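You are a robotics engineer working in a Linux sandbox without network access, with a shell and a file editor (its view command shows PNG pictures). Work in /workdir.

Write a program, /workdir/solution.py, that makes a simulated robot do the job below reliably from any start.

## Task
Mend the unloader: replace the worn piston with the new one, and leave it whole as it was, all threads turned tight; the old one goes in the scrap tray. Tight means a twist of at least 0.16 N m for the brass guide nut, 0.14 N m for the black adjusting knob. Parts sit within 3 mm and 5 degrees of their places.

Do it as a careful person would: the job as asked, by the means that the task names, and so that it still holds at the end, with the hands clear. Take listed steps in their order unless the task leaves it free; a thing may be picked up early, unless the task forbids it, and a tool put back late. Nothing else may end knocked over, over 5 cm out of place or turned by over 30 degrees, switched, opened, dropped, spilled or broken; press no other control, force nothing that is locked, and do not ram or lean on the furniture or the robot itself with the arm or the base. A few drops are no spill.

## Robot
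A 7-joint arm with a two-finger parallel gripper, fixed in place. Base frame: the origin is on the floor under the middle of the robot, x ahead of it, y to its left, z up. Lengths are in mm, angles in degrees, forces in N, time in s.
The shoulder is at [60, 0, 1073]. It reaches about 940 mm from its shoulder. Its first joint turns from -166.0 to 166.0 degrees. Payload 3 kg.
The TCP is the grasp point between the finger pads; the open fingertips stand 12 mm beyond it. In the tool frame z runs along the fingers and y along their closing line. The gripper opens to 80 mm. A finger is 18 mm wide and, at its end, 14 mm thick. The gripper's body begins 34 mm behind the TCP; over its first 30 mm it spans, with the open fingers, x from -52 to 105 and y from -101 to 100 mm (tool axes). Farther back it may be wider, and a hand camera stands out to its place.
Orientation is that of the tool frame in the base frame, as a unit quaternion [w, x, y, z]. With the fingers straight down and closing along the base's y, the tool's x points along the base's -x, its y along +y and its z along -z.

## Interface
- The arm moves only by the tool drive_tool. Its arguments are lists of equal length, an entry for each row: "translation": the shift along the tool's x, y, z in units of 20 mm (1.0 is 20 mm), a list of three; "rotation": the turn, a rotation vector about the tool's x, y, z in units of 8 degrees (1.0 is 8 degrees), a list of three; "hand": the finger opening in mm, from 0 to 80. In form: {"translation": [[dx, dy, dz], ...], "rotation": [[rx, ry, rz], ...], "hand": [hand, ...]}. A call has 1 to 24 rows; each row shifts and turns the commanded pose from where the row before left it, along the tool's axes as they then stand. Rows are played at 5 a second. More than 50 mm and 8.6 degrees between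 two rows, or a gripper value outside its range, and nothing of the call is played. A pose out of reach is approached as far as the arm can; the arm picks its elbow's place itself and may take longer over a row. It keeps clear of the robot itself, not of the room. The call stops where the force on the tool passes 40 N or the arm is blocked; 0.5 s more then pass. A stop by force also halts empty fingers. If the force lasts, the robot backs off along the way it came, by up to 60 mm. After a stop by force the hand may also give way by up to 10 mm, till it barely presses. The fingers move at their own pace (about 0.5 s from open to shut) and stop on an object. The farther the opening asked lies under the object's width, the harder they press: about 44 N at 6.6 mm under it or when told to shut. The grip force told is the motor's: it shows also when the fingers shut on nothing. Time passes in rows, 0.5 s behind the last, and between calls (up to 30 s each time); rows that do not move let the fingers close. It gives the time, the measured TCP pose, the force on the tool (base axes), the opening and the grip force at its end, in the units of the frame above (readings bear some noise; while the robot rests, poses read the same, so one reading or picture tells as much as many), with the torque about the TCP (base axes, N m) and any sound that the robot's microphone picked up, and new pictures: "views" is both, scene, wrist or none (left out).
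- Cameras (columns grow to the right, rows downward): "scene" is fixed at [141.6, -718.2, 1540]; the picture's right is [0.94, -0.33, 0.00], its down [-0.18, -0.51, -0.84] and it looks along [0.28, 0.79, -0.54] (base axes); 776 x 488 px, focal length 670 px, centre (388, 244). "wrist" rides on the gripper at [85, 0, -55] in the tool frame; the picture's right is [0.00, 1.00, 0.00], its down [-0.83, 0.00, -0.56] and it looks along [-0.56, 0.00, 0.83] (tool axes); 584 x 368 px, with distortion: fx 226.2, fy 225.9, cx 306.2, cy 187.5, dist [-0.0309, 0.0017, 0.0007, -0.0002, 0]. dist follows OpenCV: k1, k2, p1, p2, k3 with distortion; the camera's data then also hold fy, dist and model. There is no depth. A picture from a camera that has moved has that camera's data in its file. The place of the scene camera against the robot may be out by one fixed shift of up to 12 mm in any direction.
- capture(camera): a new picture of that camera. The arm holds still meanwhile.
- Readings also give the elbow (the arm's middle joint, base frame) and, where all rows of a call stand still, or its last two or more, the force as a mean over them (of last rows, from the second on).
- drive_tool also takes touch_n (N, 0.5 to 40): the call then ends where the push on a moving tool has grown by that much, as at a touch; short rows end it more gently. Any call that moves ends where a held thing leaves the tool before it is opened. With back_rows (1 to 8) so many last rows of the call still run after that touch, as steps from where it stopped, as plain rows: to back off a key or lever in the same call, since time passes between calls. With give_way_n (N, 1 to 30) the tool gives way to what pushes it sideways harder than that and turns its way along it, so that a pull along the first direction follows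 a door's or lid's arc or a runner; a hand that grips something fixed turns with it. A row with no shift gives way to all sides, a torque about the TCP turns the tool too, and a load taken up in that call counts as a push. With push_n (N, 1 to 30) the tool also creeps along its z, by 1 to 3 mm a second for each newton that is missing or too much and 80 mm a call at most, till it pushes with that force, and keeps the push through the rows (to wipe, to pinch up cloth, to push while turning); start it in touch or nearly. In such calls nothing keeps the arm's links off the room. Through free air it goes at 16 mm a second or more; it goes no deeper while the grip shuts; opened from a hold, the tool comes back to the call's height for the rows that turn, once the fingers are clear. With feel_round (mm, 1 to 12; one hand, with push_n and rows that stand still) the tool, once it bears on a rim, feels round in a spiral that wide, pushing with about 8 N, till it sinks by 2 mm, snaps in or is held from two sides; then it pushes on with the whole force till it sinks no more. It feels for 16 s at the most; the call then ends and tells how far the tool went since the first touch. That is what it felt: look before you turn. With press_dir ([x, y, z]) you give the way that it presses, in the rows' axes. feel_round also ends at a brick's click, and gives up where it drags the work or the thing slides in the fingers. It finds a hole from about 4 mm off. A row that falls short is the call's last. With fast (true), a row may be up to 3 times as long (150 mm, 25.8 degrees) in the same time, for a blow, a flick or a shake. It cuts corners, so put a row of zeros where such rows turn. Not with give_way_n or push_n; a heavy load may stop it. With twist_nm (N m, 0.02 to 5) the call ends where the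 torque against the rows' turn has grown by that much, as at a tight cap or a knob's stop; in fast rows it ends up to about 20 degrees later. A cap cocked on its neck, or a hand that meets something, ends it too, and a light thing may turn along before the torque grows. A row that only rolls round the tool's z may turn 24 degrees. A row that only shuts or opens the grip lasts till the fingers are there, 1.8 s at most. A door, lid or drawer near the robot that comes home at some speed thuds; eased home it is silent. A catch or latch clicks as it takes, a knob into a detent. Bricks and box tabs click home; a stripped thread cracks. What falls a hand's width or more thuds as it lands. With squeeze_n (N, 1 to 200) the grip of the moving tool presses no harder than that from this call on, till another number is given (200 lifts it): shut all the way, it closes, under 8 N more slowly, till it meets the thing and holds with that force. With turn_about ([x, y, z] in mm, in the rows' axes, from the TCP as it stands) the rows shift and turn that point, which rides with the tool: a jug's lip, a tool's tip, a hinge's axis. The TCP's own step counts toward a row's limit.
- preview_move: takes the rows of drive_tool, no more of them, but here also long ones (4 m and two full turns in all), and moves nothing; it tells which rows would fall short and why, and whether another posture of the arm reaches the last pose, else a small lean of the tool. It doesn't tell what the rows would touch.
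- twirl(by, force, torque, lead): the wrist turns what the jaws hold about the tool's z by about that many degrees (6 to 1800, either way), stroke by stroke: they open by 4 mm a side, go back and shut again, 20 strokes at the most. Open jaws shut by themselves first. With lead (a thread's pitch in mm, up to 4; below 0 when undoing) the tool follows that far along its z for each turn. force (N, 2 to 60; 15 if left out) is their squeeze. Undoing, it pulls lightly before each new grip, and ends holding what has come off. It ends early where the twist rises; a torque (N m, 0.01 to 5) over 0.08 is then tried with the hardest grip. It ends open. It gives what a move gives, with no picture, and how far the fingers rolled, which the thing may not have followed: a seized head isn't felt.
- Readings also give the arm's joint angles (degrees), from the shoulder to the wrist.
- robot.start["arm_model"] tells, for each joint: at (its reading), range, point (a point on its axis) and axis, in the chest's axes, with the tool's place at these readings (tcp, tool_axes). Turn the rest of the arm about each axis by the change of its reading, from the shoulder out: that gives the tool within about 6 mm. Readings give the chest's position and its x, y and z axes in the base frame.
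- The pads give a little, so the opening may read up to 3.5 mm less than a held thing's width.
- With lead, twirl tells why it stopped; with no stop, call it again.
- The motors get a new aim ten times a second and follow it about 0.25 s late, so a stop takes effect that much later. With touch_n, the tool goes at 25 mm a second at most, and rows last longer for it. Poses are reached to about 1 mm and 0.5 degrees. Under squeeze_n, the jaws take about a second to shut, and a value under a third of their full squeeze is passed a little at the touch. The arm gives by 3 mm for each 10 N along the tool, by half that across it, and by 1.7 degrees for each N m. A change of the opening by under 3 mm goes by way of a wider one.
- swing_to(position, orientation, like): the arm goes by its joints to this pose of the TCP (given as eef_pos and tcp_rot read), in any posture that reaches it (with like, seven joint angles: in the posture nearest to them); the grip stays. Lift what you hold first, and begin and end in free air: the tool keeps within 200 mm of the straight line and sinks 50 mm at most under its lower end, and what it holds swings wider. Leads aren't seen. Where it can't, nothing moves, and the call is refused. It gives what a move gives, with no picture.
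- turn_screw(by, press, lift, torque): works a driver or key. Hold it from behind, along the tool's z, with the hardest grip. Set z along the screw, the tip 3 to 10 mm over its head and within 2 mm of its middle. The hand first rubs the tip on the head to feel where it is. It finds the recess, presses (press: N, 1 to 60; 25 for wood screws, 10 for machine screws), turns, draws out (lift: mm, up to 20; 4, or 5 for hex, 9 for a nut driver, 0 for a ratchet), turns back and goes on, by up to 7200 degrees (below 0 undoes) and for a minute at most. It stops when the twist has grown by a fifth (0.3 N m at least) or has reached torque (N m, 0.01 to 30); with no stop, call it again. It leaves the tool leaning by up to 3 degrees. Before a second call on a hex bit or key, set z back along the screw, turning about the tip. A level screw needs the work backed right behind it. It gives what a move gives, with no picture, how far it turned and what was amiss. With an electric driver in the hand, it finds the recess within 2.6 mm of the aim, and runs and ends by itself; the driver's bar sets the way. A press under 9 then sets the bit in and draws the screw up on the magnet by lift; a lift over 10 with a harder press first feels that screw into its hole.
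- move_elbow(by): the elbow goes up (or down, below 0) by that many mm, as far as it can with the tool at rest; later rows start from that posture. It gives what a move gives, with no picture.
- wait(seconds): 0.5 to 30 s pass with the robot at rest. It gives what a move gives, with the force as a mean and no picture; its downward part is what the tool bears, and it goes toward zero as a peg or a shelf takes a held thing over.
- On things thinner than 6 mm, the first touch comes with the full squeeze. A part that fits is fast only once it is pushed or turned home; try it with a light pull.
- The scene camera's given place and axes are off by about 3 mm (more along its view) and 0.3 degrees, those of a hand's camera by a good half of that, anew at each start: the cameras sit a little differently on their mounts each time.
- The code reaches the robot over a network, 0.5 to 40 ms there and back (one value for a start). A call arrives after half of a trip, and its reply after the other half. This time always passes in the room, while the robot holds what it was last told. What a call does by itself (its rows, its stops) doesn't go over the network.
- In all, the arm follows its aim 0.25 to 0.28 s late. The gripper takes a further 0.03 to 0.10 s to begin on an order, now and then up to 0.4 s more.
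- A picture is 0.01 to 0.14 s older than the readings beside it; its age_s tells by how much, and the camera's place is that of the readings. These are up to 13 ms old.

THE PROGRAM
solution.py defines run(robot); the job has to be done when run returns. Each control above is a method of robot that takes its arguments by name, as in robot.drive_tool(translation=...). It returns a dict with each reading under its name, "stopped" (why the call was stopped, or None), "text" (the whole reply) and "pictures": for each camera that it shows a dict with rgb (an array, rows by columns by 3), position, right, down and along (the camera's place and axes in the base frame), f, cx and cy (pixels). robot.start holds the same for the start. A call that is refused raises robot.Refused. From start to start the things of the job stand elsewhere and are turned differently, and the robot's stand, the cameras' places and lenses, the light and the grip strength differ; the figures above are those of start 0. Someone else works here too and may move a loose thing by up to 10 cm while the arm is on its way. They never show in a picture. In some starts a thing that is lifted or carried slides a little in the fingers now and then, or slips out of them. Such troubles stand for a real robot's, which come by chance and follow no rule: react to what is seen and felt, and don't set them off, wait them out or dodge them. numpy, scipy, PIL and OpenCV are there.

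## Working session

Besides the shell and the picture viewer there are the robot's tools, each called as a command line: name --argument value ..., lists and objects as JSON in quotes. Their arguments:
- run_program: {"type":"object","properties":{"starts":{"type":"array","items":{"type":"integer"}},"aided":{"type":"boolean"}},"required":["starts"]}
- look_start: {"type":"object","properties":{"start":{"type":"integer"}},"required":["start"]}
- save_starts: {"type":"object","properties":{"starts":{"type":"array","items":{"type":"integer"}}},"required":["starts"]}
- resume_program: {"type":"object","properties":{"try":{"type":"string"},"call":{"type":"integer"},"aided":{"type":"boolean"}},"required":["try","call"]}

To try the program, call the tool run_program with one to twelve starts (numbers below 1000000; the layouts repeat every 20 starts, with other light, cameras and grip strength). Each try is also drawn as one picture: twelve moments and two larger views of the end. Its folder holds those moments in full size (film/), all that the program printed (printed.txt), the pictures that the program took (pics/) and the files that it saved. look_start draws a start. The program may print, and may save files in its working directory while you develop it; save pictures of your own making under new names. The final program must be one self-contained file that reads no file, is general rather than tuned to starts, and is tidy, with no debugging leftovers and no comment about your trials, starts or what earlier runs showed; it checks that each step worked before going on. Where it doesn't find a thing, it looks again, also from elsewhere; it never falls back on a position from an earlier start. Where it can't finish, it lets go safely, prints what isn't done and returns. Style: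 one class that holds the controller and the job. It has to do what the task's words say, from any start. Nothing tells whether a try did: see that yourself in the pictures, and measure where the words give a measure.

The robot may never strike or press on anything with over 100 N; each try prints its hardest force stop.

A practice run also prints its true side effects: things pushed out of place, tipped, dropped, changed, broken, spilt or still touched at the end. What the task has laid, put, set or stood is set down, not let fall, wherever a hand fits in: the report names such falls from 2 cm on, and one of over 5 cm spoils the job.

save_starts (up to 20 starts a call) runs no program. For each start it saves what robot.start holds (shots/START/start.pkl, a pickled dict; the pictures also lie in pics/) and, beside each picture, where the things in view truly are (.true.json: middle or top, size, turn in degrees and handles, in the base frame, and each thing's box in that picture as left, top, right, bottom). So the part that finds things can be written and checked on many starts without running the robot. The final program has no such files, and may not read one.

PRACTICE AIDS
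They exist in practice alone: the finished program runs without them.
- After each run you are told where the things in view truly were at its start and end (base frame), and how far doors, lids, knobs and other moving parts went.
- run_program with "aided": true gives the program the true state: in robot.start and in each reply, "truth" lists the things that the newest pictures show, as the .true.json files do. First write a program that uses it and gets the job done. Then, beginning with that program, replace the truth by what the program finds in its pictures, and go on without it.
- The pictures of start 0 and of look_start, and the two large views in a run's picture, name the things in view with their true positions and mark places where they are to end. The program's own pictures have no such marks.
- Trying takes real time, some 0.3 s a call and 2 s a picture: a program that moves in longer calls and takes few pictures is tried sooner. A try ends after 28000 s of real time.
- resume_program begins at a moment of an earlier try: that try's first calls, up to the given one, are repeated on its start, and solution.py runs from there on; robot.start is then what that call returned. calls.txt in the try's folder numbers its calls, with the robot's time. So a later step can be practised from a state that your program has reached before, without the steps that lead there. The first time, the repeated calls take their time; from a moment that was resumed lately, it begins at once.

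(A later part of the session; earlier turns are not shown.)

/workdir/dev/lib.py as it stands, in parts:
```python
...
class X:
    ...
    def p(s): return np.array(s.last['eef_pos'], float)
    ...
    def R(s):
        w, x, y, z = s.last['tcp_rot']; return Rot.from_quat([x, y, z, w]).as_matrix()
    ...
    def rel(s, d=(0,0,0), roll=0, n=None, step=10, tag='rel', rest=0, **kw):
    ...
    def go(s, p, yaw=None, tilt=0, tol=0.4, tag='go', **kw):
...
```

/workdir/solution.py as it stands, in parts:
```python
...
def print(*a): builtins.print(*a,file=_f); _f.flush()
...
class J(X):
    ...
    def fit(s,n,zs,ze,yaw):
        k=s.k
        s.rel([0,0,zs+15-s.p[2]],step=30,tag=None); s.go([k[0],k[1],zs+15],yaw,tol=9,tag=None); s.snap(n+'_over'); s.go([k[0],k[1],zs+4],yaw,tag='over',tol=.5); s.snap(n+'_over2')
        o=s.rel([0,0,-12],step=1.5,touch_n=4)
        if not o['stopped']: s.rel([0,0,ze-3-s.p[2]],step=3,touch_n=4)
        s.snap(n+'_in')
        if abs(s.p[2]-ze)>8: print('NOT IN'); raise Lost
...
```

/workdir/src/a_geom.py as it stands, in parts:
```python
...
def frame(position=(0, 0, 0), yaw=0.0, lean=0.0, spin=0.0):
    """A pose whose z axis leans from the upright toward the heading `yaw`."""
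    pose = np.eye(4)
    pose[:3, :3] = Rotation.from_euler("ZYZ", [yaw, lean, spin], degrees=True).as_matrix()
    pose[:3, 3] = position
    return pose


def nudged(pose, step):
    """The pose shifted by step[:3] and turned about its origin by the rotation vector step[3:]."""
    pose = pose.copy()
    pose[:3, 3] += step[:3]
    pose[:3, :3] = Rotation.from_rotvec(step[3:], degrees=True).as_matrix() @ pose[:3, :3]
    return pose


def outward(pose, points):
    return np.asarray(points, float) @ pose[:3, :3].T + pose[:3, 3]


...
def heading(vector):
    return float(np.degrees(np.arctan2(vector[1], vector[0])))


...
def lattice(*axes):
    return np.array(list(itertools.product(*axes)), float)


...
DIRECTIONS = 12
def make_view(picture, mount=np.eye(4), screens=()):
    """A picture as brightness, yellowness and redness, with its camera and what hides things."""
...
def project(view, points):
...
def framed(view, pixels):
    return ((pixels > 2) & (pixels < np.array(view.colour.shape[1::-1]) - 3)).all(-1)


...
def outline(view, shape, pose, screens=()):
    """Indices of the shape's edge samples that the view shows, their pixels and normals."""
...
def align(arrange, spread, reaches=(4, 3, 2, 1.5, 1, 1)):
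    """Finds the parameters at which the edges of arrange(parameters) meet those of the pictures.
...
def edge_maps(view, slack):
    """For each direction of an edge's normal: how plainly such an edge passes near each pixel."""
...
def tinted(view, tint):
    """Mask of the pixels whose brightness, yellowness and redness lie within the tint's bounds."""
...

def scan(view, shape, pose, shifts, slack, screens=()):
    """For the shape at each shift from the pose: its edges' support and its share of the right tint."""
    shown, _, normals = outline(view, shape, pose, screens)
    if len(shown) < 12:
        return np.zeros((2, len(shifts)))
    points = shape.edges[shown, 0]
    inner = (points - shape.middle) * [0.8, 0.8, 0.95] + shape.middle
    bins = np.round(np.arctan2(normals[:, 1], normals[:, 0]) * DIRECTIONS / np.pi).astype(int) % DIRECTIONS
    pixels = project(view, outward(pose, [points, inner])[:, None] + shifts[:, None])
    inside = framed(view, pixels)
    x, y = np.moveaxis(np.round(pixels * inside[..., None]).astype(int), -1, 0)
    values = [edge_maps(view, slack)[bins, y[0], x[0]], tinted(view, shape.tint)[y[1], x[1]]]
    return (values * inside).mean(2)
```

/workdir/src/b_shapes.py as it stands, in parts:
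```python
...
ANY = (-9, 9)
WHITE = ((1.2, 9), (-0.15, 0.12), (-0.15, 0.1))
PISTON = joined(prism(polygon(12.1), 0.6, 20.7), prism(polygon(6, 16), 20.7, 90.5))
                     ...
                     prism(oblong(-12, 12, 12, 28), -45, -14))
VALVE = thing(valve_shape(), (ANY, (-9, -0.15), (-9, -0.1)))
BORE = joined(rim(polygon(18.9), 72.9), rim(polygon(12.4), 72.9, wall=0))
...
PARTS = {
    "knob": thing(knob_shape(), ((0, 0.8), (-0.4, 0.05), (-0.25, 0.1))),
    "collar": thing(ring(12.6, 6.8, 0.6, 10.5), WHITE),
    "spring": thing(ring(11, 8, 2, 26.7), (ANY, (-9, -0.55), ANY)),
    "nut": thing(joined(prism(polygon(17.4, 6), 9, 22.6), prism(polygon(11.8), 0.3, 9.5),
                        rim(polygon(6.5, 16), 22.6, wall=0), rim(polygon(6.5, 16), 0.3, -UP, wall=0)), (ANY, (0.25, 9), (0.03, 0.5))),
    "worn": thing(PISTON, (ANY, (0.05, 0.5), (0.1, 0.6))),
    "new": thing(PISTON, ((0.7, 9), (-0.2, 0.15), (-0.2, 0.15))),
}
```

View /workdir/pics/v.png

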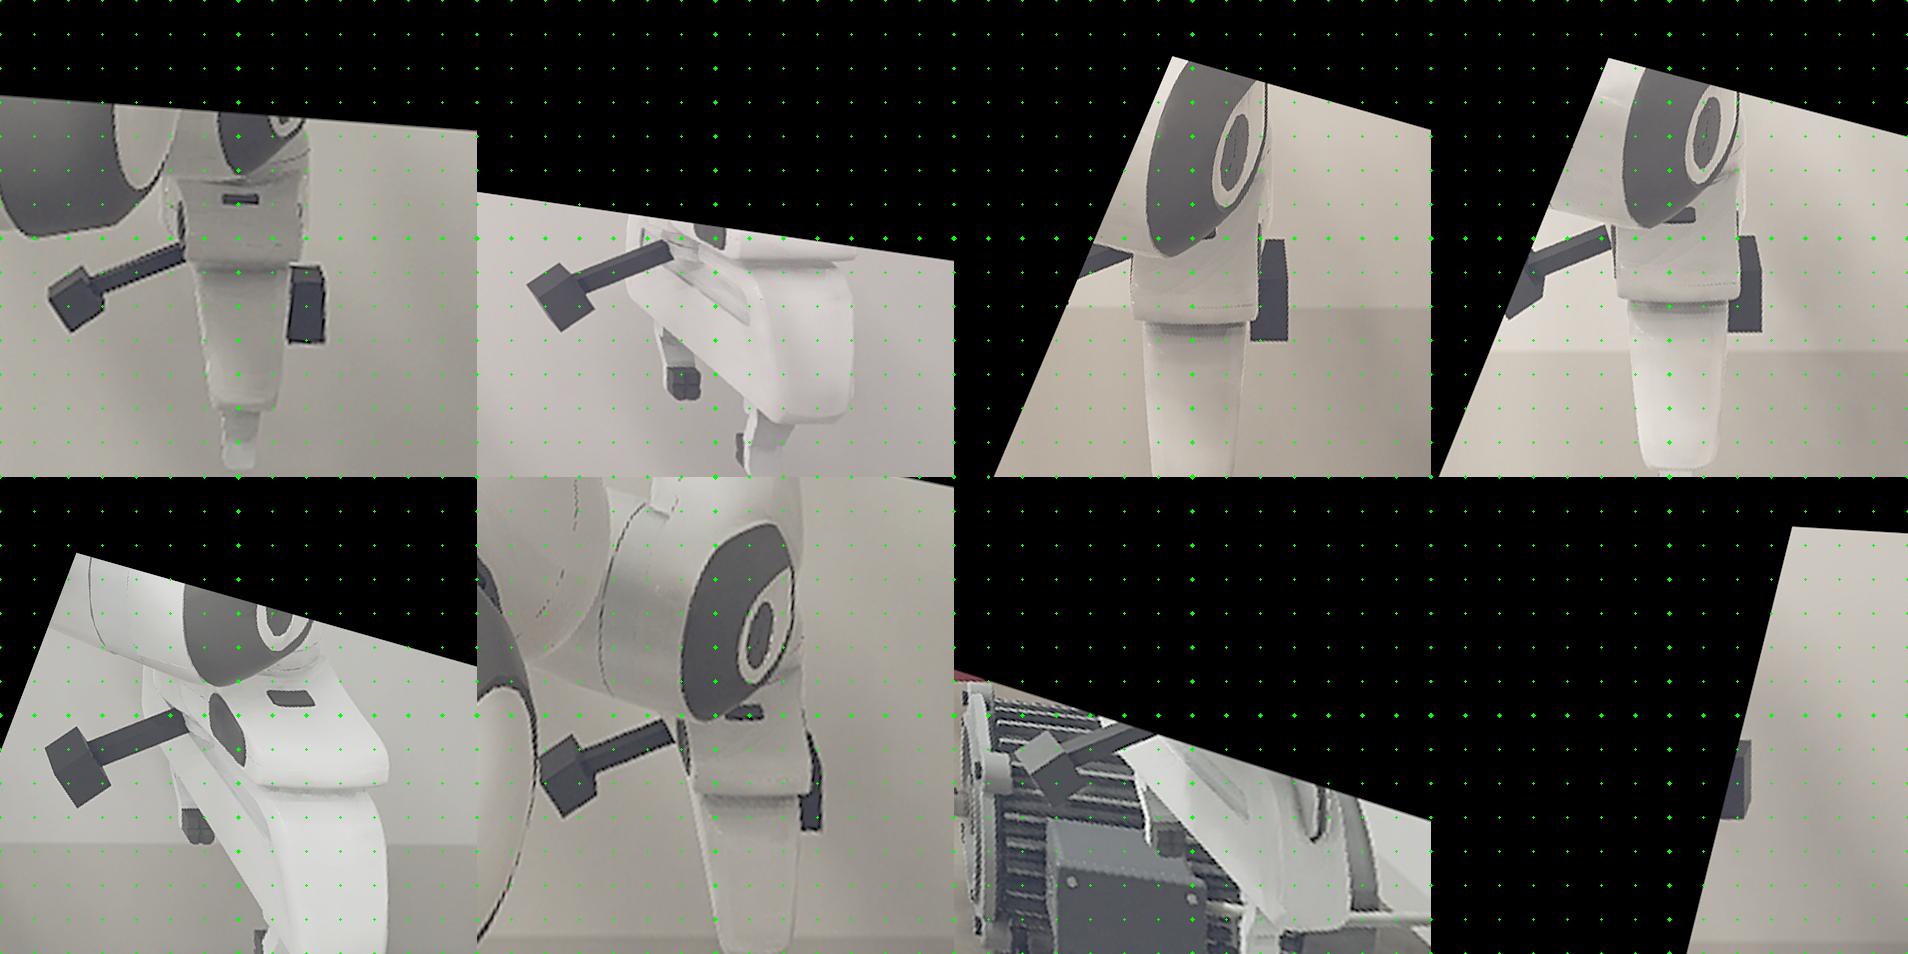

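View /workdir/runs/016_start2/film.png

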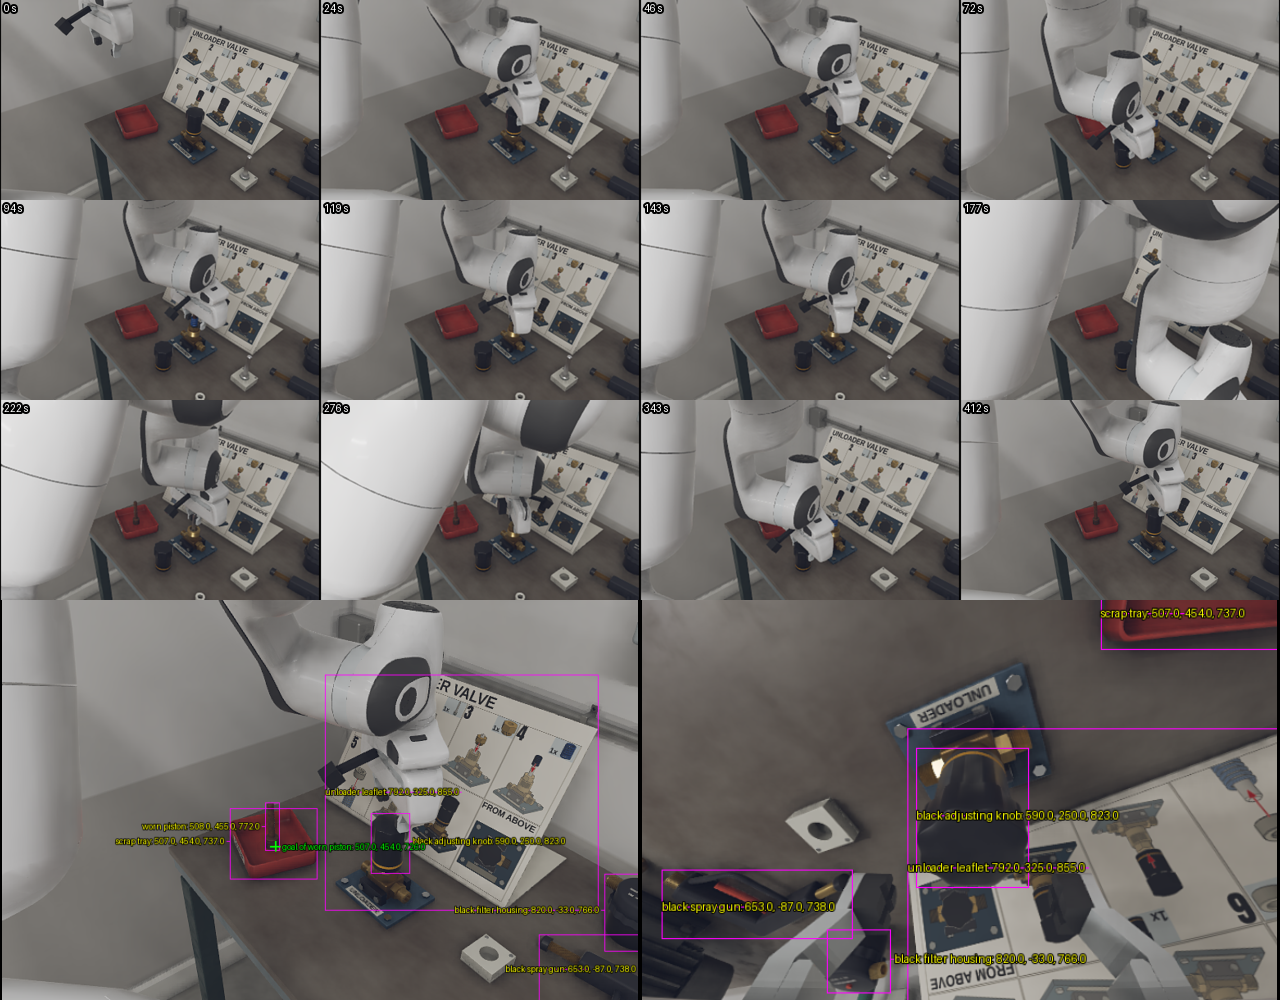

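```bash
cd /workdir; cat > dev/e14.py <<'E'
def run(robot):
    s=X(robot); k=np.array(s.T['knob']['centre'][:2]); f=open('log.txt','w')
    s.go([k[0]-120,k[1]-150,900],0,tol=9,tag=None)
    cmd=s.p.copy()
    def st(d,tag='',**kw):
        nonlocal cmd
        s.rel(d,tag=None,**kw); cmd=cmd+d
        print(tag,np.array(d,float),'err',s.p-cmd,'lean',np.degrees(s.R[:2,2]),round(s.yaw,2),file=f)
    for i in range(3): st([0,0,0],'rest')
    for ax in range(3):
        for sg in (1,-1):
            for i in range(7): st(np.eye(3)[ax]*.5*sg)
    for i in range(3):
        st([0,-4,8],'back'); st([0,4,-8],'fwd')
    for i in range(6): st([0,0,-3],'down')
    st([0,-4,26],'back'); st([0,4,-8],'fwd')
    for i in range(6): st([0,0,-3],'touchdown',touch_n=4,step=1.5)
    for i in range(3):
        st([0,-4,8],'back'); st([.5,4.5,-8],'fwd')
    # fingertips on the bench at several speeds
    for step in (0.6,1.5,3,5):
        s.go([s.p[0],s.p[1],746],0,tol=9,tag=None); s.rel([0,0,-step*22],step=step,touch_n=4,tag='hit%g'%step); s.rel([0,0,10],tag=None)
    f.close()
E
cat dev/lib.py dev/e14.py > solution.py
```

```text
(no output)
```

run_program --starts '[15]' --aided true

```text
start 15: the program ran to its end; ended at 73 s after 84 calls; force stops 1, the hardest at 40 N; side effects: none; picture: runs/017_start15/film.png
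truly, at the start (base frame, mm): new piston middle [560.0, 160.0, 772.0], turned -90.0 degrees; black adjusting knob middle [540.0, 350.0, 823.0], turned -90.0 degrees; scrap top [462.0, 520.0, 726.0], turned -83.0 degrees; scrap tray middle [462.0, 520.0, 737.0], turned -83.0 degrees; black spray gun middle [603.0, 13.0, 738.0], turned -80.0 degrees; unloader leaflet middle [767.0, 425.0, 855.0], turned -91.0 degrees
truly, at the end (base frame, mm): new piston middle [560.0, 160.0, 772.0], turned -90.0 degrees; black adjusting knob middle [540.0, 350.0, 823.0], turned -90.0 degrees; black spray gun middle [603.0, 13.0, 738.0], turned -80.0 degrees; scrap tray middle [462.0, 520.0, 737.0], turned -83.0 degrees; black filter housing middle [770.0, 66.0, 766.0], turned -90.0 degrees; unloader leaflet middle [767.0, 425.0, 855.0], turned -91.0 degrees
[hit0.6] t=62 p=[421.8,201.5,734.3] y=0.0 l=0.0,0.0 F=[-0.3,-0.4,0.4] T=[0.0,0.02,-0.01] w=80.0 g=0 stopped in row 22: TOUCH  new[560,160,772] y-90 t0 [726,818] knob[540,350,823] y-90 t0 [784,863] scrap[462,520,726] y-83 tNone None
[hit1.5] t=67 p=[421.1,202.1,734.1] y=0.0 l=0.0,0.0 F=[-0.1,-0.2,-1.1] T=[0.0,0.03,0.03] w=80.0 g=0 stopped in row 11: TOUCH 
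[hit3] t=70 p=[420.7,200.9,734.7] y=0.0 l=0.0,-0.1 F=[0.6,0.2,0.4] T=[0.03,0.02,-0.03] w=80.0 g=0 stopped in row 6: the force on the tool passed its limit at 40 N (the readings are from after the stop); the commanded pose is now the measured one 
[hit5] t=73 p=[421.1,201.0,734.4] y=0.0 l=-0.1,0.0 F=[-0.6,-0.1,0.9] T=[0.02,0.0,0.0] w=80.0 g=0 stopped in row 4: TOUCH
```

```bash
cd /workdir; cat runs/017_start15/log.txt
```

```text
rest [0. 0. 0.] err [-0.3 -0.4 -0.5] lean [0. 0.] 0.0
rest [0. 0. 0.] err [-0.2 -0.4 -0.4] lean [0. 0.] 0.0
rest [0. 0. 0.] err [-0.3 -0.4 -0.4] lean [0. 0.] 0.0
 [0.5 0.  0. ] err [-0.8 -0.4 -0.4] lean [0. 0.] 0.0
 [0.5 0.  0. ] err [-0.3 -0.6 -0.4] lean [0. 0.] 0.0
 [0.5 0.  0. ] err [ 0.2 -0.8 -0.2] lean [0. 0.] 0.0
 [0.5 0.  0. ] err [-0.3 -0.8 -0.2] lean [0. 0.] 0.0
 [0.5 0.  0. ] err [-0.2 -2.3  0.7] lean [0. 0.] 0.0
 [0.5 0.  0. ] err [-0.7 -2.2  0.6] lean [0. 0.] 0.0
 [0.5 0.  0. ] err [-0.1 -2.4  0.8] lean [0. 0.] 0.0
 [-0.5 -0.  -0. ] err [ 0.4 -2.4  0.9] lean [0. 0.] 0.0
 [-0.5 -0.  -0. ] err [-0.3 -2.2  0.6] lean [0. 0.] 0.0
 [-0.5 -0.  -0. ] err [ 0.2 -2.3 -0.4] lean [0. 0.] 0.0
 [-0.5 -0.  -0. ] err [-0.1 -1.7 -0.5] lean [0. 0.] 0.0
 [-0.5 -0.  -0. ] err [-0.5 -1.4 -0.3] lean [0. 0.] 0.0
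 [-0.5 -0.  -0. ] err [ 0.1 -1.5 -0.3] lean [0. 0.] 0.0
 [-0.5 -0.  -0. ] err [-0.8 -2.2 -0.5] lean [0. 0.] 0.0
 [0.  0.5 0. ] err [-0.4 -1.7 -0.1] lean [0. 0.] 0.0
 [0.  0.5 0. ] err [-0.4 -2.3 -0.1] lean [0. 0.] 0.0
 [0.  0.5 0. ] err [-0.5 -2.7  0.7] lean [0. 0.] 0.0
 [0.  0.5 0. ] err [ 0.  -2.1  0.9] lean [0. 0.] 0.0
 [0.  0.5 0. ] err [ 0.  -2.7  0.9] lean [0. 0.] 0.0
 [0.  0.5 0. ] err [-1.  -1.8  0.7] lean [0. 0.] 0.0
 [0.  0.5 0. ] err [-0.7 -1.6  0.7] lean [0. 0.] 0.0
 [-0.  -0.5 -0. ] err [-1.  -2.1  0.7] lean [0. 0.] 0.0
 [-0.  -0.5 -0. ] err [-1.  -1.5  0.7] lean [0. 0.] 0.0
 [-0.  -0.5 -0. ] err [-1.4 -2.2 -0.1] lean [0. 0.] 0.0
 [-0.  -0.5 -0. ] err [-0.2 -1.9  0.9] lean [0. 0.] 0.0
 [-0.  -0.5 -0. ] err [-0.5 -2.2 -0.1] lean [0. 0.] 0.0
 [-0.  -0.5 -0. ] err [-0.5 -1.6  0. ] lean [0. 0.] 0.0
 [-0.  -0.5 -0. ] err [-0.9 -1.9  0.7] lean [0. 0.] 0.0
 [0.  0.  0.5] err [-0.9 -2.4  0.3] lean [0. 0.] 0.0
 [0.  0.  0.5] err [-0.9 -2.4  1. ] lean [0. 0.] 0.0
 [0.  0.  0.5] err [-0.8 -2.4  0.5] lean [0. 0.] 0.0
 [0.  0.  0.5] err [-0.8 -2.4  0. ] lean [0. 0.] 0.0
 [0.  0.  0.5] err [-0.7 -2.3  0.3] lean [0. 0.] 0.0
 [0.  0.  0.5] err [-0.7 -2.3 -0.2] lean [0. 0.] 0.0
 [0.  0.  0.5] err [-0.7 -2.3 -0.7] lean [0. 0.] 0.0
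 [-0.  -0.  -0.5] err [-0.7 -2.3 -0.2] lean [0. 0.] 0.0
 [-0.  -0.  -0.5] err [-0.7 -2.3  0.3] lean [0. 0.] 0.0
 [-0.  -0.  -0.5] err [-0.7 -2.3  0.8] lean [0. 0.] 0.0
 [-0.  -0.  -0.5] err [-1.  -2.2  0.3] lean [0. 0.] 0.0
 [-0.  -0.  -0.5] err [ 0.2 -2.6  0.7] lean [0. 0.] 0.0
 [-0.  -0.  -0.5] err [ 0.2 -2.6  0.3] lean [0. 0.] 0.0
 [-0.  -0.  -0.5] err [-0.6 -1.3 -0.2] lean [0. 0.] 0.0
back [ 0. -4.  8.] err [-0.2 -1.2  0. ] lean [0. 0.] 0.0
fwd [ 0.  4. -8.] err [-0.1 -1.3 -0.8] lean [0. 0.] 0.0
back [ 0. -4.  8.] err [-0.5 -1.6 -0.4] lean [0. 0.] 0.0
fwd [ 0.  4. -8.] err [-0.4 -1.2  0.5] lean [0. 0.] 0.0
back [ 0. -4.  8.] err [-0.3 -1.7  0.1] lean [0. 0.] 0.0
fwd [ 0.  4. -8.] err [-0.2 -1.8  0.7] lean [0. 0.] 0.0
down [ 0.  0. -3.] err [-0.3 -1.7  0.5] lean [0. 0.] 0.0
down [ 0.  0. -3.] err [-0.2 -1.8  0.3] lean [0. 0.] 0.0
down [ 0.  0. -3.] err [-0.4 -1.7  0. ] lean [0. 0.] 0.0
down [ 0.  0. -3.] err [-0.3 -1.8  0.3] lean [0. 0.] 0.0
down [ 0.  0. -3.] err [-0.4 -1.8 -0.5] lean [0. 0.] 0.0
down [ 0.  0. -3.] err [-0.3 -1.6 -0.2] lean [0. 0.] 0.0
back [ 0. -4. 26.] err [-0.2 -1.7  0.8] lean [0. 0.] 0.0
fwd [ 0.  4. -8.] err [ 0.  -2.1  0.9] lean [0. 0.] 0.0
touchdown [ 0.  0. -3.] err [-0.6 -1.6  1.1] lean [0. 0.] 0.0
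touchdown [ 0.  0. -3.] err [-1.1 -1.5  0.7] lean [0. 0.] 0.0
touchdown [ 0.  0. -3.] err [ 0.2 -1.9  0.1] lean [0. 0.] 0.0
touchdown [ 0.  0. -3.] err [ 0.  -1.9  0.9] lean [0. 0.] 0.0
touchdown [ 0.  0. -3.] err [ 0.4 -1.   0. ] lean [0. 0.] 0.0
touchdown [ 0.  0. -3.] err [ 0.1 -1.2  0.8] lean [0. 0.] 0.0
back [ 0. -4.  8.] err [-0.5 -2.3 -0.1] lean [0. 0.] 0.0
fwd [ 0.5  4.5 -8. ] err [-0.1 -0.5  0.3] lean [0. 0.] 0.0
back [ 0. -4.  8.] err [ 0.1 -0.7 -0.3] lean [0. 0.] 0.0
fwd [ 0.5  4.5 -8. ] err [-0.2 -1.5  1. ] lean [0. 0.] 0.0
back [ 0. -4.  8.] err [-1.4 -2.4  0.2] lean [0. 0.] 0.0
fwd [ 0.5  4.5 -8. ] err [-1.  -1.8  0. ] lean [0. 0.] 0.0
```

```bash
cd /workdir; cat > dev/e14.py <<'E'
def run(robot):
    s=X(robot); k=np.array(s.T['knob']['centre'][:2]); f=open('log.txt','w')
    p0=s.p.copy(); d=np.array([k[0]-120,k[1]-150,930])-p0
    s.rel(d,step=40,tag=None); cmd=p0+d
    def seq(ds,tag='',**kw):
        nonlocal cmd
        E=[]
        for d in ds:
            s.rel(d,tag=None,**kw); cmd=cmd+d; E.append(s.p-cmd)
        print(tag,ds[0],kw,file=f)
        for a in np.transpose(E): print('   ',' '.join('%5.1f'%v for v in a),'  sd %.2f'%a.std(),file=f)
    N=14
    seq([[0,0,-3]]*N,n=1); seq([[0,0,3]]*N,n=1); seq([[0,0,-3]]*N,n=2); seq([[0,0,3]]*N,n=1,touch_n=4); seq([[0,0,-3]]*N,n=1,touch_n=4)
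    seq([[0,0,0]]*6,n=1); seq([[0,0,2.7]]*N,n=1,rest=3); seq([[3,0,0]]*N,n=1); seq([[0,3,0]]*N,n=1)
    seq([[.1,0,0]]*24,n=1); seq([[0,0,.1]]*24,n=1); seq([[0,0,10],[0,0,-10]]*7,n=1); seq([[0,0,10],[0,0,-10]]*7,n=5);  seq([[0,0,10],[0,0,-10]]*7,n=5,touch_n=4)
    seq([[0,0,-3]]*N,n=2,give_way_n=2)
    f.close()
E
cat dev/lib.py dev/e14.py > solution.py
```

```text
(no output)
```

run_program --starts '[15,6]' --aided true

```text
start 15: the program ran to its end; ended at 203 s after 223 calls; force stops 0; side effects: none; picture: runs/018_start15/film.png
truly, at the start (base frame, mm): new piston middle [560.0, 160.0, 772.0], turned -90.0 degrees; black adjusting knob middle [540.0, 350.0, 823.0], turned -90.0 degrees; scrap top [462.0, 520.0, 726.0], turned -83.0 degrees; scrap tray middle [462.0, 520.0, 737.0], turned -83.0 degrees; black spray gun middle [603.0, 13.0, 738.0], turned -80.0 degrees; unloader leaflet middle [767.0, 425.0, 855.0], turned -91.0 degrees
truly, at the end (base frame, mm): new piston middle [560.0, 160.0, 772.0], turned -90.0 degrees; black adjusting knob middle [540.0, 350.0, 823.0], turned -90.0 degrees; scrap top [462.0, 520.0, 726.0], turned -83.0 degrees; scrap tray middle [462.0, 520.0, 737.0], turned -83.0 degrees; black spray gun middle [603.0, 13.0, 738.0], turned -80.0 degrees; unloader leaflet middle [767.0, 425.0, 855.0], turned -91.0 degrees; black filter housing middle [770.0, 66.0, 766.0], turned -90.0 degrees; brass hose union middle [510.0, -144.0, 737.0], turned -110.0 degrees

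start 6: the program ran to its end; ended at 200 s after 223 calls; force stops 0; side effects: none; picture: runs/018_start6/film.png
truly, at the start (base frame, mm): new piston middle [710.0, 160.0, 772.0], turned -90.0 degrees; black adjusting knob middle [690.0, 350.0, 823.0], turned -90.0 degrees; scrap top [679.0, 539.0, 726.0], turned -77.0 degrees
truly, at the end (base frame, mm): new piston middle [710.0, 160.0, 772.0], turned -90.0 degrees; black adjusting knob middle [690.0, 350.0, 823.0], turned -90.0 degrees; scrap top [679.0, 539.0, 726.0], turned -77.0 degrees; unloader leaflet middle [894.0, 435.0, 855.0], turned -87.0 degrees; scrap tray middle [679.0, 539.0, 737.0], turned -77.0 degrees; black spray gun middle [753.0, 13.0, 738.0], turned -80.0 degrees; black filter housing middle [920.0, 66.0, 766.0], turned -90.0 degrees; brass hose nipple middle [520.0, -112.0, 739.0], turned -50.0 degrees; brass hose union middle [660.0, -144.0, 737.0], turned -110.0 degrees
```

```bash
cd /workdir; cat runs/018_start15/log.txt runs/018_start6/log.txt
```

```text
 [0, 0, -3] {'n': 1}
      1.0   0.6   0.3  -0.5  -0.3   0.0   0.4   0.0   0.0   0.1   0.3   0.0   0.1   0.3   sd 0.36
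      1.7   0.3   0.3   0.6   1.0   0.6   0.4  -0.2   0.0  -0.2   0.0  -0.8   0.5   0.2   sd 0.57
      0.0   0.5  -0.1  -0.3   0.1  -0.3   0.2   0.0   0.8   0.5   0.2  -0.2  -0.1  -0.2   sd 0.32
 [0, 0, 3] {'n': 1}
     -0.1   0.0   0.2  -0.3  -0.6   0.5  -0.5   0.4  -0.7  -0.4  -0.3  -0.3  -0.1  -0.3   sd 0.34
      0.1   0.3   0.4   0.1  -0.2  -0.4   0.0  -0.7  -0.3   0.0  -0.3   0.7   0.7  -0.5   sd 0.41
     -0.1   0.3  -0.1   0.5  -0.5   0.7   0.7   0.9   0.0   0.3  -0.3   0.0   0.3   0.2   sd 0.39
 [0, 0, -3] {'n': 2}
     -0.2  -0.2  -0.1   0.1   0.0   0.2   0.4   0.3   0.2   0.1   0.1   0.3   0.0   0.2   sd 0.18
     -0.3  -0.2  -0.3  -0.2  -0.3  -0.5   0.0  -0.2  -0.2  -0.3  -0.4  -0.1  -0.4  -0.3   sd 0.12
     -0.5   0.1   0.8   0.0   0.4  -0.1   0.5   0.0   0.6  -0.1  -0.1   0.6   0.9   0.3   sd 0.39
 [0, 0, 3] {'n': 1, 'touch_n': 4}
      0.0   0.6   0.3   0.1   0.0   0.0   0.1   0.0   0.4  -0.1   0.1   0.1   0.2  -0.1   sd 0.19
     -0.4   0.7   0.6   0.4   0.4   0.5   0.5   0.4   0.4   0.5   0.4   0.3   0.2   0.0   sd 0.26
      0.2   0.7   0.0   0.5  -0.4  -0.3   0.4   0.3   0.5   0.3   0.2   0.6  -0.2  -0.3   sd 0.35
 [0, 0, -3] {'n': 1, 'touch_n': 4}
      0.2   0.1   0.2   0.2   0.3  -0.1  -0.2   0.0   0.2  -0.6  -0.2   0.9   0.8  -0.8   sd 0.44
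      0.2   0.3   0.3   0.3   0.3  -0.8  -0.8   0.6   0.4   0.6   0.6   0.3   0.2  -0.4   sd 0.45
     -0.5  -0.5  -0.1   0.2  -0.1   0.0   0.0  -0.1   0.1  -0.2  -0.6  -0.3   0.5   0.0   sd 0.28
 [0, 0, 0] {'n': 1}
     -0.7  -0.7  -0.7  -0.7  -0.7  -0.7   sd 0.00
     -0.5  -0.5  -0.5  -0.5  -0.5  -0.5   sd 0.00
      0.1   0.1   0.1   0.1   0.1   0.1   sd 0.00
 [0, 0, 2.7] {'n': 1, 'rest': 3}
     -0.6  -0.8  -0.6   0.6   0.8   0.5   0.4   0.3   0.0  -0.2   0.0  -0.1  -0.1  -0.2   sd 0.46
     -0.3  -0.5  -0.1  -0.5   0.2  -0.5   0.4   0.3   0.3  -0.9   0.2   0.1   0.3   0.1   sd 0.39
     -0.5   0.1  -0.3   0.4   0.7   0.1  -0.4   0.5   0.2   0.7  -0.1   0.6   0.7   0.3   sd 0.40
 [3, 0, 0] {'n': 1}
      0.1  -0.7  -0.2  -0.6   0.0  -0.2   0.0   0.1  -0.1   0.1  -0.3  -0.7  -0.1   0.2   sd 0.29
      0.0   0.3   0.5  -0.3  -0.2   0.3   0.1  -0.6  -0.1  -0.1  -0.7  -0.3  -0.3  -0.2   sd 0.32
      0.5   0.4   0.4   0.2   0.3   0.5   0.3  -0.7  -0.1  -0.4  -0.1  -0.1   0.1   0.1   sd 0.34
 [0, 3, 0] {'n': 1}
     -0.2   0.0   0.0   0.0   0.9   0.6   0.6   0.6   0.2   0.2   0.3   0.4  -0.2  -0.5   sd 0.37
     -1.0  -0.3   0.0   0.0   0.0   0.1   0.5   0.1  -0.1  -0.1   0.2   0.6   0.2  -0.2   sd 0.36
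     -0.1  -0.2  -0.1  -0.0  -0.1   0.1   0.2   0.4   0.5   0.3   0.1   1.4   0.4   0.3   sd 0.39
 [0.1, 0, 0] {'n': 1}
     -0.6  -0.7   0.9   0.7   0.3   0.2   0.1  -0.0  -0.1  -0.2   0.9   0.7   0.6   0.6   0.5   0.4   0.3   0.2   0.1  -0.0  -0.1  -0.2  -0.3   0.6   sd 0.43
     -0.4  -0.3   0.4   0.3   0.2   0.2   0.2   0.2   0.2   0.2   0.0   0.1   0.1  -0.1  -0.1  -0.1  -0.1  -0.1  -0.1  -0.1  -0.1  -0.1  -0.1  -0.6   sd 0.23
      0.2   0.2  -0.5  -0.6   0.6   0.5   0.6   0.6   0.5   0.6  -0.6  -0.6  -0.6   0.5   0.5   0.5   0.5   0.5   0.5   0.5   0.5   0.5   0.5  -0.6   sd 0.47
 [0, 0, 0.1] {'n': 1}
     -0.4  -0.5  -0.5   0.5   0.5   0.5   0.7   0.5  -0.4  -0.4  -0.2  -0.3  -0.1  -0.0  -0.0  -0.1  -0.1  -0.1   0.6   0.6  -0.3  -0.3  -0.3  -0.3   sd 0.39
      0.0  -0.1  -0.1  -0.5  -0.4  -0.4   0.4  -0.3   0.0   0.0  -0.2  -0.3   0.8   0.7   0.7  -0.3  -0.3  -0.3  -0.6  -0.5  -0.3  -0.4  -0.4  -0.4   sd 0.39
      0.3   0.2   0.1  -0.0  -0.1  -0.2  -0.3  -0.5  -0.5  -0.6   0.4   0.2   0.2   0.1  -0.0  -0.0  -0.1  -0.2   0.4   0.3   0.3   0.2   0.1  -0.0   sd 0.28
 [0, 0, 10] {'n': 1}
     -0.5   0.5   0.4  -0.2  -0.1   0.2   0.9   0.8  -0.4   0.1  -0.5  -0.1  -0.5  -0.1   sd 0.45
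     -0.4   0.7   0.3   0.7   0.1   0.3  -0.3  -0.2   0.5   0.5   0.2   0.2   0.1   0.4   sd 0.33
     -0.6  -0.3  -0.2   0.5  -0.3   0.1   0.1   0.1  -0.1  -0.3  -0.7  -1.2  -1.2  -0.6   sd 0.47
 [0, 0, 10] {'n': 5}
      0.3  -0.2   0.1   0.4   0.1   0.2   0.2   0.6   0.2   0.1  -0.2   0.1   0.2  -0.2   sd 0.22
     -0.2   0.4   1.2   0.1   0.0   0.1  -0.1   1.0   0.7   0.1   0.3  -0.7   0.4  -0.5   sd 0.51
      0.7  -0.2   0.4   0.4  -0.0  -1.0  -0.2   0.1  -0.4   0.4   0.2  -0.1  -0.4  -0.3   sd 0.42
 [0, 0, 10] {'n': 5, 'touch_n': 4}
     -0.1   0.8  -0.1   0.1   0.1  -0.0   0.7  -0.2   0.3   0.2  -0.7  -1.0   0.3  -0.6   sd 0.48
      0.1  -0.8   0.3   0.3   0.0  -0.4  -0.1   0.5   0.1   0.2   0.3  -0.5  -0.1   0.1   sd 0.34
      0.6   0.5  -0.1  -0.3  -0.3   0.1   0.2   0.8   0.8   0.9  -0.0  -0.8   0.1   0.4   sd 0.47
 [0, 0, -3] {'n': 2, 'give_way_n': 2}
     -0.4  -0.4  -0.6  -0.3  -0.4  -0.3  -0.2  -0.0   0.1  -0.3  -0.0   0.1  -0.0  -0.1   sd 0.21
      0.0   0.3   0.2   0.2   0.2   0.2   0.1   0.3   0.4   0.3   0.4   0.3   0.2   0.3   sd 0.10
      0.4   0.2   0.1   0.6   0.2  -0.1   0.8   0.4   0.6  -0.1   0.5  -0.2   0.5   0.3   sd 0.29
 [0, 0, -3] {'n': 1}
     -0.6  -0.8  -0.1  -1.1  -0.2  -0.1   0.3   0.3   0.2   0.3   0.2   0.3   0.3   0.3   sd 0.45
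      0.8   0.7  -0.8  -0.4  -0.5  -0.6   0.0  -0.1   0.0   0.0  -0.1   0.0   0.2  -0.1   sd 0.43
      0.2   0.1  -0.2  -0.2   0.7   0.5   0.2   0.6   1.4   0.8   0.1   0.5   0.6   0.5   sd 0.41
 [0, 0, 3] {'n': 1}
     -0.7   0.5   0.4  -0.6   0.9   0.6   0.5   0.3   0.3   0.5   0.5   0.3   0.4   0.4   sd 0.42
      0.3  -0.2  -0.1   0.3   0.0  -0.1  -0.2  -0.1   0.0  -0.3   0.0  -0.1   0.2   0.1   sd 0.18
      0.8   0.0   0.2   0.4   0.8   0.2   0.6   0.8   1.3   0.8   0.9   0.1   0.3   0.5   sd 0.36
 [0, 0, -3] {'n': 2}
      0.3   0.2  -0.3  -0.1  -0.3  -0.2  -0.2  -0.3  -0.5  -0.1  -0.1   0.0   0.2   0.1   sd 0.22
      0.1   0.0   0.3   0.4   0.4   0.4   0.4  -0.7  -0.6   0.4   0.3   0.2   0.2   0.2   sd 0.35
      0.8   1.3   0.5   0.3   1.1   0.7   0.4   0.5   0.3   0.2   1.0   0.8   1.4   0.8   sd 0.36
 [0, 0, 3] {'n': 1, 'touch_n': 4}
      0.3  -0.2   0.1   0.3   0.5   0.4   0.2   0.5   0.4  -0.2  -0.1  -0.4  -1.1  -0.1   sd 0.42
      0.3  -0.6  -0.6  -0.5  -0.4  -0.5  -0.6   0.4   0.6  -0.4  -0.5  -0.3   0.0  -0.6   sd 0.40
      0.2   0.7   0.0  -0.6  -0.3   0.3  -0.1   0.7   0.7   0.5   0.8   0.6   1.1   0.7   sd 0.46
 [0, 0, -3] {'n': 1, 'touch_n': 4}
     -0.1  -0.9  -0.6  -0.5   0.5   0.5   0.7   1.2   0.5   0.5   0.4   0.4   0.4   0.5   sd 0.55
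     -0.5  -0.1   0.5   0.7   0.2  -0.1   0.0   1.0   0.2   0.2   0.3   0.4   0.6   0.5   sd 0.37
      0.4   1.3   1.2   0.1   0.3   0.0  -0.2  -0.3  -0.4   0.2   0.2  -0.4   0.2   0.0   sd 0.50
 [0, 0, 0] {'n': 1}
      0.5   0.5   0.5   0.5   0.5   0.5   sd 0.00
      0.5   0.5   0.5   0.5   0.5   0.5   sd 0.00
      0.1   0.1   0.1   0.1   0.1   0.1   sd 0.00
 [0, 0, 2.7] {'n': 1, 'rest': 3}
     -0.1   0.6  -0.5  -0.6  -0.6  -0.8  -0.2  -0.3  -0.3   0.2   0.2   0.2   0.0   0.0   sd 0.38
     -0.4   0.4   0.8   0.8   1.0   0.8  -0.4  -0.6  -0.6   0.4   0.5   0.3   0.2   0.3   sd 0.53
      0.4   0.1   0.2   0.8   0.6   0.5   0.9   0.2   0.5  -0.0  -0.1  -0.8   0.5   0.6   sd 0.42
 [3, 0, 0] {'n': 1}
      0.2   0.0   0.4   0.2  -0.2  -0.1   0.3   0.2   1.0   0.1   0.3  -0.3   0.7   0.4   sd 0.33
     -0.5   0.1  -0.4   0.4  -0.2  -0.2   0.8   0.1   0.6   0.7   0.1   0.3  -0.3  -0.2   sd 0.40
      0.5   0.7   0.8   0.8   0.7   0.3  -0.3   0.3   0.3   0.2   0.2  -0.0   0.2   0.5   sd 0.31
 [0, 3, 0] {'n': 1}
      0.3  -0.2   0.0  -0.5   0.0   0.2   0.6  -0.3  -0.2   0.3   0.8  -0.3   1.1   0.2   sd 0.44
     -0.5   0.0  -0.1   0.5   0.0   0.1   0.5   0.3  -0.5   0.0   0.3   0.1  -0.3  -0.5   sd 0.33
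      0.4   0.4   0.6   0.4   0.9   0.6   0.5   0.4   0.7   0.5   0.7   0.7   0.6   1.5   sd 0.28
 [0.1, 0, 0] {'n': 1}
      0.5   0.3   0.2   0.1  -0.0  -0.1  -0.2  -0.3  -0.4  -0.5  -0.7  -0.7  -0.8  -0.9   0.1  -0.9  -0.2  -0.4  -0.4  -0.5  -0.6  -0.7  -0.8   0.3   sd 0.41
      0.2   0.4   0.4   0.4   0.4   0.4   0.4   0.4   0.4   0.4   0.4   0.4   0.4   0.4  -0.2   0.2  -0.2  -0.2  -0.2  -0.2  -0.2  -0.1  -0.2   0.1   sd 0.27
      0.5   0.5   0.5   0.5   0.5   0.5   0.5   0.5   0.5   0.5   0.5   0.5   0.5   0.5   0.5   0.4   0.6   0.6   0.6   0.6   0.6   0.6   0.6   0.5   sd 0.05
 [0, 0, 0.1] {'n': 1}
      0.3   0.3   0.3  -0.4  -0.5  -0.5   0.5   0.5   0.5   0.4   0.4   0.4   0.4   0.4   0.4   0.4   0.4   0.4   0.4   0.1   0.1   0.1   0.1   0.1   sd 0.29
      0.1   0.1   0.1   0.8   0.5   0.6   0.2   0.1   0.1   0.3   0.3   0.3   0.3   0.3   0.3   0.3   0.3   0.3   0.3  -0.7  -0.6  -0.6  -0.6  -0.6   sd 0.40
      0.6   0.4   0.3   0.2   1.3   1.1  -0.2  -0.1  -0.2   0.7   0.4   0.4   0.3   0.2   0.1  -0.0  -0.1   1.0   0.7   0.4   0.4   0.2   0.1  -0.0   sd 0.39
 [0, 0, 10] {'n': 1}
     -0.1   0.1   0.4  -0.5  -0.5  -0.2   0.3  -0.3  -0.5  -0.5  -0.7  -0.2  -0.9  -0.3   sd 0.35
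     -0.6  -0.3   0.6   0.7  -0.2   0.4   0.9   0.1   0.1  -0.6  -0.4  -0.3  -0.1  -0.2   sd 0.46
      0.7   0.5   1.0   1.2   0.4  -0.3  -0.2  -0.0  -0.2   0.1   0.3  -0.4  -0.9   0.7   sd 0.57
 [0, 0, 10] {'n': 5}
     -0.9  -0.2   0.5   0.5   0.2   0.1  -0.3  -0.1  -0.2  -0.2   0.2  -0.3   0.4  -0.0   sd 0.36
     -0.2  -0.8   0.0  -0.2  -0.1   0.0  -0.1   0.0  -0.2   0.0   0.6  -0.4   0.4   0.0   sd 0.31
      1.0  -0.0   0.5   0.7   0.8  -0.2   0.3   0.5   0.9   1.3   0.4  -0.2   1.3   1.0   sd 0.48
 [0, 0, 10] {'n': 5, 'touch_n': 4}
      0.5   0.3  -0.1   0.9   0.5   0.6   0.6   0.4  -0.1   0.1   0.2   0.5   0.3   0.2   sd 0.27
     -0.3  -0.1   0.1  -0.3  -0.4  -0.3  -0.6  -0.6  -0.7  -0.7  -0.3   0.2   0.2   0.0   sd 0.30
      1.0   1.2   0.1   0.2  -0.3   0.9   1.1   0.4   0.8   0.2  -0.1   0.3   0.5   1.3   sd 0.49
 [0, 0, -3] {'n': 2, 'give_way_n': 2}
     -0.0  -0.0  -0.1  -0.2  -0.0  -0.2  -0.1  -0.1  -0.0   0.1  -0.0   0.2   0.2  -0.0   sd 0.12
      0.2   0.0   0.0   0.1   0.0   0.1   0.0  -0.1   0.2  -0.1   0.3   0.2   0.4   0.3   sd 0.15
      0.8   0.5   1.5   0.8   0.5   0.5   1.1   0.2   1.1   0.5   1.1   1.1   0.6   0.8   sd 0.34
```

```bash
cd /workdir
python3 - <<'E'
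s=open('src/b_shapes.py').read()
s=s.replace('WHITE = ((1.2, 9), (-0.15, 0.12), (-0.15, 0.1))','WHITE = ((1.1, 9), (-0.25, 0.05), (-0.2, 0.02))')
s=s.replace('(ANY, (-9, -0.15), (-9, -0.1))','(ANY, (-0.6, -0.12), (-9, -0.07))')
s=s.replace('((0, 0.8), (-0.4, 0.05), (-0.25, 0.1))','((0, 0.8), (-0.4, -0.03), (-0.2, 0.1))')
s=s.replace('(ANY, (-9, -0.55), ANY)','(ANY, (-9, -0.5), ANY)').replace('(ANY, (0.25, 9), (0.03, 0.5))','(ANY, (0.14, 9), (0.03, 0.4))')
s=s.replace('(ANY, (0.05, 0.5), (0.1, 0.6))','((0, 1.3), (-0.08, 0.35), (0.06, 0.5))').replace('((0.7, 9), (-0.2, 0.15), (-0.2, 0.15))','((0.9, 9), (-0.25, 0.1), (-0.3, 0.1))')
open('src/b_shapes.py','w').write(s)
s=open('src/a_geom.py').read()
old=s[s.index('def scan('):]
new='''def scan(view, shape, pose, shifts, slack, screens=()):
    """How well the view's edges and colours support the shape at each of the shifts from the pose."""
    shown, _, normals = outline(view, shape, pose, screens)
    if len(shown) < 15:
        return np.zeros(len(shifts))
    some = slice(None, None, len(shown) // 100 + 1)
    points = shape.edges[shown[some], 0]
    inner = (points - shape.middle) * [0.8, 0.8, 0.95] + shape.middle
    angles = np.arctan2(normals[some, 1], normals[some, 0])
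    bins = np.round(angles * DIRECTIONS / np.pi).astype(int) % DIRECTIONS
    pixels = project(view, outward(pose, [points, inner])[:, None] + shifts[:, None])
    inside = framed(view, pixels)
    x, y = np.moveaxis(np.round(pixels * inside[..., None]).astype(int), -1, 0)
    values = [edge_maps(view, slack)[bins, y[0], x[0]], tinted(view, shape.tint)[y[1], x[1]]]
    edges, tint = (values * inside).mean(2)
    return edges * np.minimum(1, tint / 0.4)


def ranked(views, shape, poses, shifts, slack, screens=(), earlier=()):
    """(support, pose) for each pose at its best shift, best first. What earlier views show is discounted."""
    found = []
    for pose in poses:
        support = np.mean([scan(view, shape, pose, shifts, slack, screens) for view in views], 0)
        for view in earlier:
            support -= np.maximum(scan(view, shape, pose, shifts, slack, screens), 0)
        found.append((support.max(), nudged(pose, [*shifts[support.argmax()], 0, 0, 0])))
    return sorted(found, key=lambda entry: -entry[0])


def around(radius, step):
    steps = np.arange(-radius, radius + step / 2, step)
    return lattice(steps, steps, [0])


def refine(views, shape, pose, spread, screens=(), axes=np.eye(3)):
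    """The pose fitted to the views, and its match.

    spread tells how far it may shift along and turn about each of the axes, and spin about its own.
    """
    free = np.flatnonzero(spread)
    middle = frame(shape.middle)

    def posed(values):
        step = np.zeros(7)
        step[free] = values
        moved = nudged(pose @ middle, np.r_[axes @ step[:3], axes @ step[3:6]])
        return moved @ frame(-shape.middle, step[6])

    values, match = align(lambda values: [(view, shape, posed(values), screens) for view in views],
                          np.take(spread, free))
    return posed(values), match
'''
open('src/a_geom.py','w').write(s.replace(old,new))
E
cat >> src/b_shapes.py <<'E'


def spot_valve(view, heights):
    """The pose of the valve's plate, tried at every blue patch and bench height, and its match."""
    density = cv2.GaussianBlur(tinted(view, VALVE.tint).astype(np.float32), (0, 0), 14)
    rows, columns = np.nonzero((density == cv2.dilate(density, np.ones((15, 15)))) & (density > 0.1))
    fx, fy, cx, cy = view.lens[:4]
    eye = view.camera[:3, 3]
    poses = []
    for i in np.argsort(-density[rows, columns])[:6]:
        ray = view.camera[:3, :3] @ [(columns[i] - cx) / fx, (rows[i] - cy) / fy, 1]
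        poses += [frame(eye + ray * (z - eye[2]) / min(ray[2], -0.1), yaw)
                  for z in heights for yaw in range(-45, 46, 15)]
    fits = [refine([view], VALVE, pose, [30, 30, 30, 0, 0, 10, 0])
            for _, pose in ranked([view], VALVE, poses, around(48, 6), 2)[:8]]
    return max(fits, key=lambda fit: fit[1], default=(None, 0))
E
cd dev; cat > t6.py <<'E'
from vt import *
import json,time
for i in range(20):
    s=pickle.load(open(f'../shots/{i}/start.pkl','rb')); tj=json.load(open(glob.glob(f'../shots/{i}/pics/*scene*.true.json')[0]))
    th=tj if isinstance(tj,list) else tj['things']
    k=[t for t in th if 'knob' in t['name']][0]['centre']; out=f'{i} {s["eef_pos"]} {s["tcp_rot"]}'
    for cam in ('scene','wrist'):
        t=time.time(); p,m=spot_valve(make_view(s['pictures'][cam]),np.arange(560,961,50))
        out+=f' | {cam} '+('none' if p is None else f'{(p[:3,3]-[k[0],k[1],722]).round()} {heading(p[:,0]):.0f} m={m:.2f} {time.time()-t:.1f}s')
    print(out)
E
python3 t6.py
```

```text
0 [215.7, 446.4, 1111.5] [0.0, 0.0, 1.0, 0.0] | scene [-2. -1. -4.] -0 m=0.83 1.1s | wrist [-13.  10.  10.] 2 m=0.52 1.3s
1 [371.3, -170.4, 1075.3] [0.0, 0.0, 1.0, 0.0] | scene [-5.  0.  2.] 0 m=0.87 1.5s | wrist [ 2. -3. -0.] -0 m=0.82 1.4s
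2 [385.1, 371.4, 1077.1] [0.0, 0.0, 1.0, 0.0] | scene [ 0. -1. -4.] -0 m=0.84 1.4s | wrist [ 1. -1.  2.] 0 m=0.76 1.3s
3 [331.3, 451.3, 1071.5] [0.0, 0.0, 1.0, 0.0] | scene [3. 3. 1.] -0 m=0.78 1.5s | wrist [-3.  3.  3.] 0 m=0.75 1.3s
4 [229.6, 471.6, 1078.0] [0.0, 0.0, 1.0, 0.0] | scene [4. 7. 0.] -0 m=0.77 1.5s | wrist [  26. -811.  -14.] 31 m=0.43 1.4s
5 [217.1, 369.3, 1048.4] [0.0, 0.0, 1.0, 0.0] | scene [3. 9. 4.] -0 m=0.78 1.5s | wrist [-1.  1.  1.] 0 m=0.82 1.4s
6 [262.1, 397.7, 1013.4] [0.0, 0.0, 1.0, 0.0] | scene [ 5. -9. -9.] -0 m=0.74 1.6s | wrist [-4.  1. -0.] 0 m=0.77 1.4s
7 [376.9, 301.0, 1111.0] [0.0, 0.0, 1.0, 0.0] | scene [ 0.  3. -1.] -1 m=0.87 1.6s | wrist [-3. -1.  2.] -0 m=0.81 1.5s
8 [390.4, 127.0, 1110.7] [0.0, 0.0, 1.0, 0.0] | scene [ -44. -461.  145.] 17 m=0.47 1.6s | wrist [ 1. -3.  4.] -0 m=0.74 1.6s
9 [323.0, 448.9, 1042.1] [0.0, 0.0, 1.0, 0.0] | scene [  6. -11.   4.] -0 m=0.84 1.4s | wrist [ 1. -1. -1.] -0 m=0.73 1.2s
10 [512.9, 210.1, 1010.0] [0.0, 0.0, 1.0, 0.0] | scene [ 4. -3.  0.] -0 m=0.81 1.5s | wrist [ 3.  0. -3.] -0 m=0.80 1.5s
11 [485.0, 74.0, 1055.0] [0.0, 0.0, 1.0, 0.0] | scene [11. -3.  0.] 0 m=0.88 1.6s | wrist [ 1. -1.  3.] -0 m=0.86 1.5s
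12 [404.0, -6.2, 1077.3] [0.0, 0.0, 1.0, 0.0] | scene [  81.  405. -165.] -14 m=0.46 1.6s | wrist [ 0.  1. -1.] -1 m=0.84 1.4s
13 [181.6, 330.1, 1005.8] [0.0, 0.0, 1.0, 0.0] | scene [-4.  1. -4.] -0 m=0.84 1.6s | wrist [ 996. -263. -154.] -2 m=0.61 1.4s
14 [267.6, 410.3, 1015.3] [0.0, 0.0, 1.0, 0.0] | scene [-1. -6. -1.] 0 m=0.77 1.6s | wrist [-1. -0.  2.] -0 m=0.74 1.5s
15 [426.4, 231.5, 1035.7] [0.0, 0.0, 1.0, 0.0] | scene [10. -7. -2.] -0 m=0.83 1.6s | wrist [270. -56. -58.] -0 m=0.69 1.4s
16 [226.9, 492.2, 1093.1] [0.0, 0.0, 1.0, 0.0] | scene [-4. 13.  3.] -0 m=0.84 1.6s | wrist [-2. -1.  6.] -1 m=0.70 1.3s
17 [408.0, 262.4, 1017.1] [0.0, 0.0, 1.0, 0.0] | scene [-5.  1.  5.] -0 m=0.85 1.3s | wrist [-0. -1.  0.] 0 m=0.82 1.4s
18 [443.6, 247.9, 1011.5] [0.0, 0.0, 1.0, 0.0] | scene [-5.  4.  1.] 0 m=0.81 1.4s | wrist [ 379. -954.  -61.] 34 m=0.57 1.3s
19 [401.9, -18.3, 1098.3] [0.0, 0.0, 1.0, 0.0] | scene [ 1.  9. -1.] 1 m=0.79 1.4s | wrist [-1. -2.  2.] -1 m=0.75 1.4s
```

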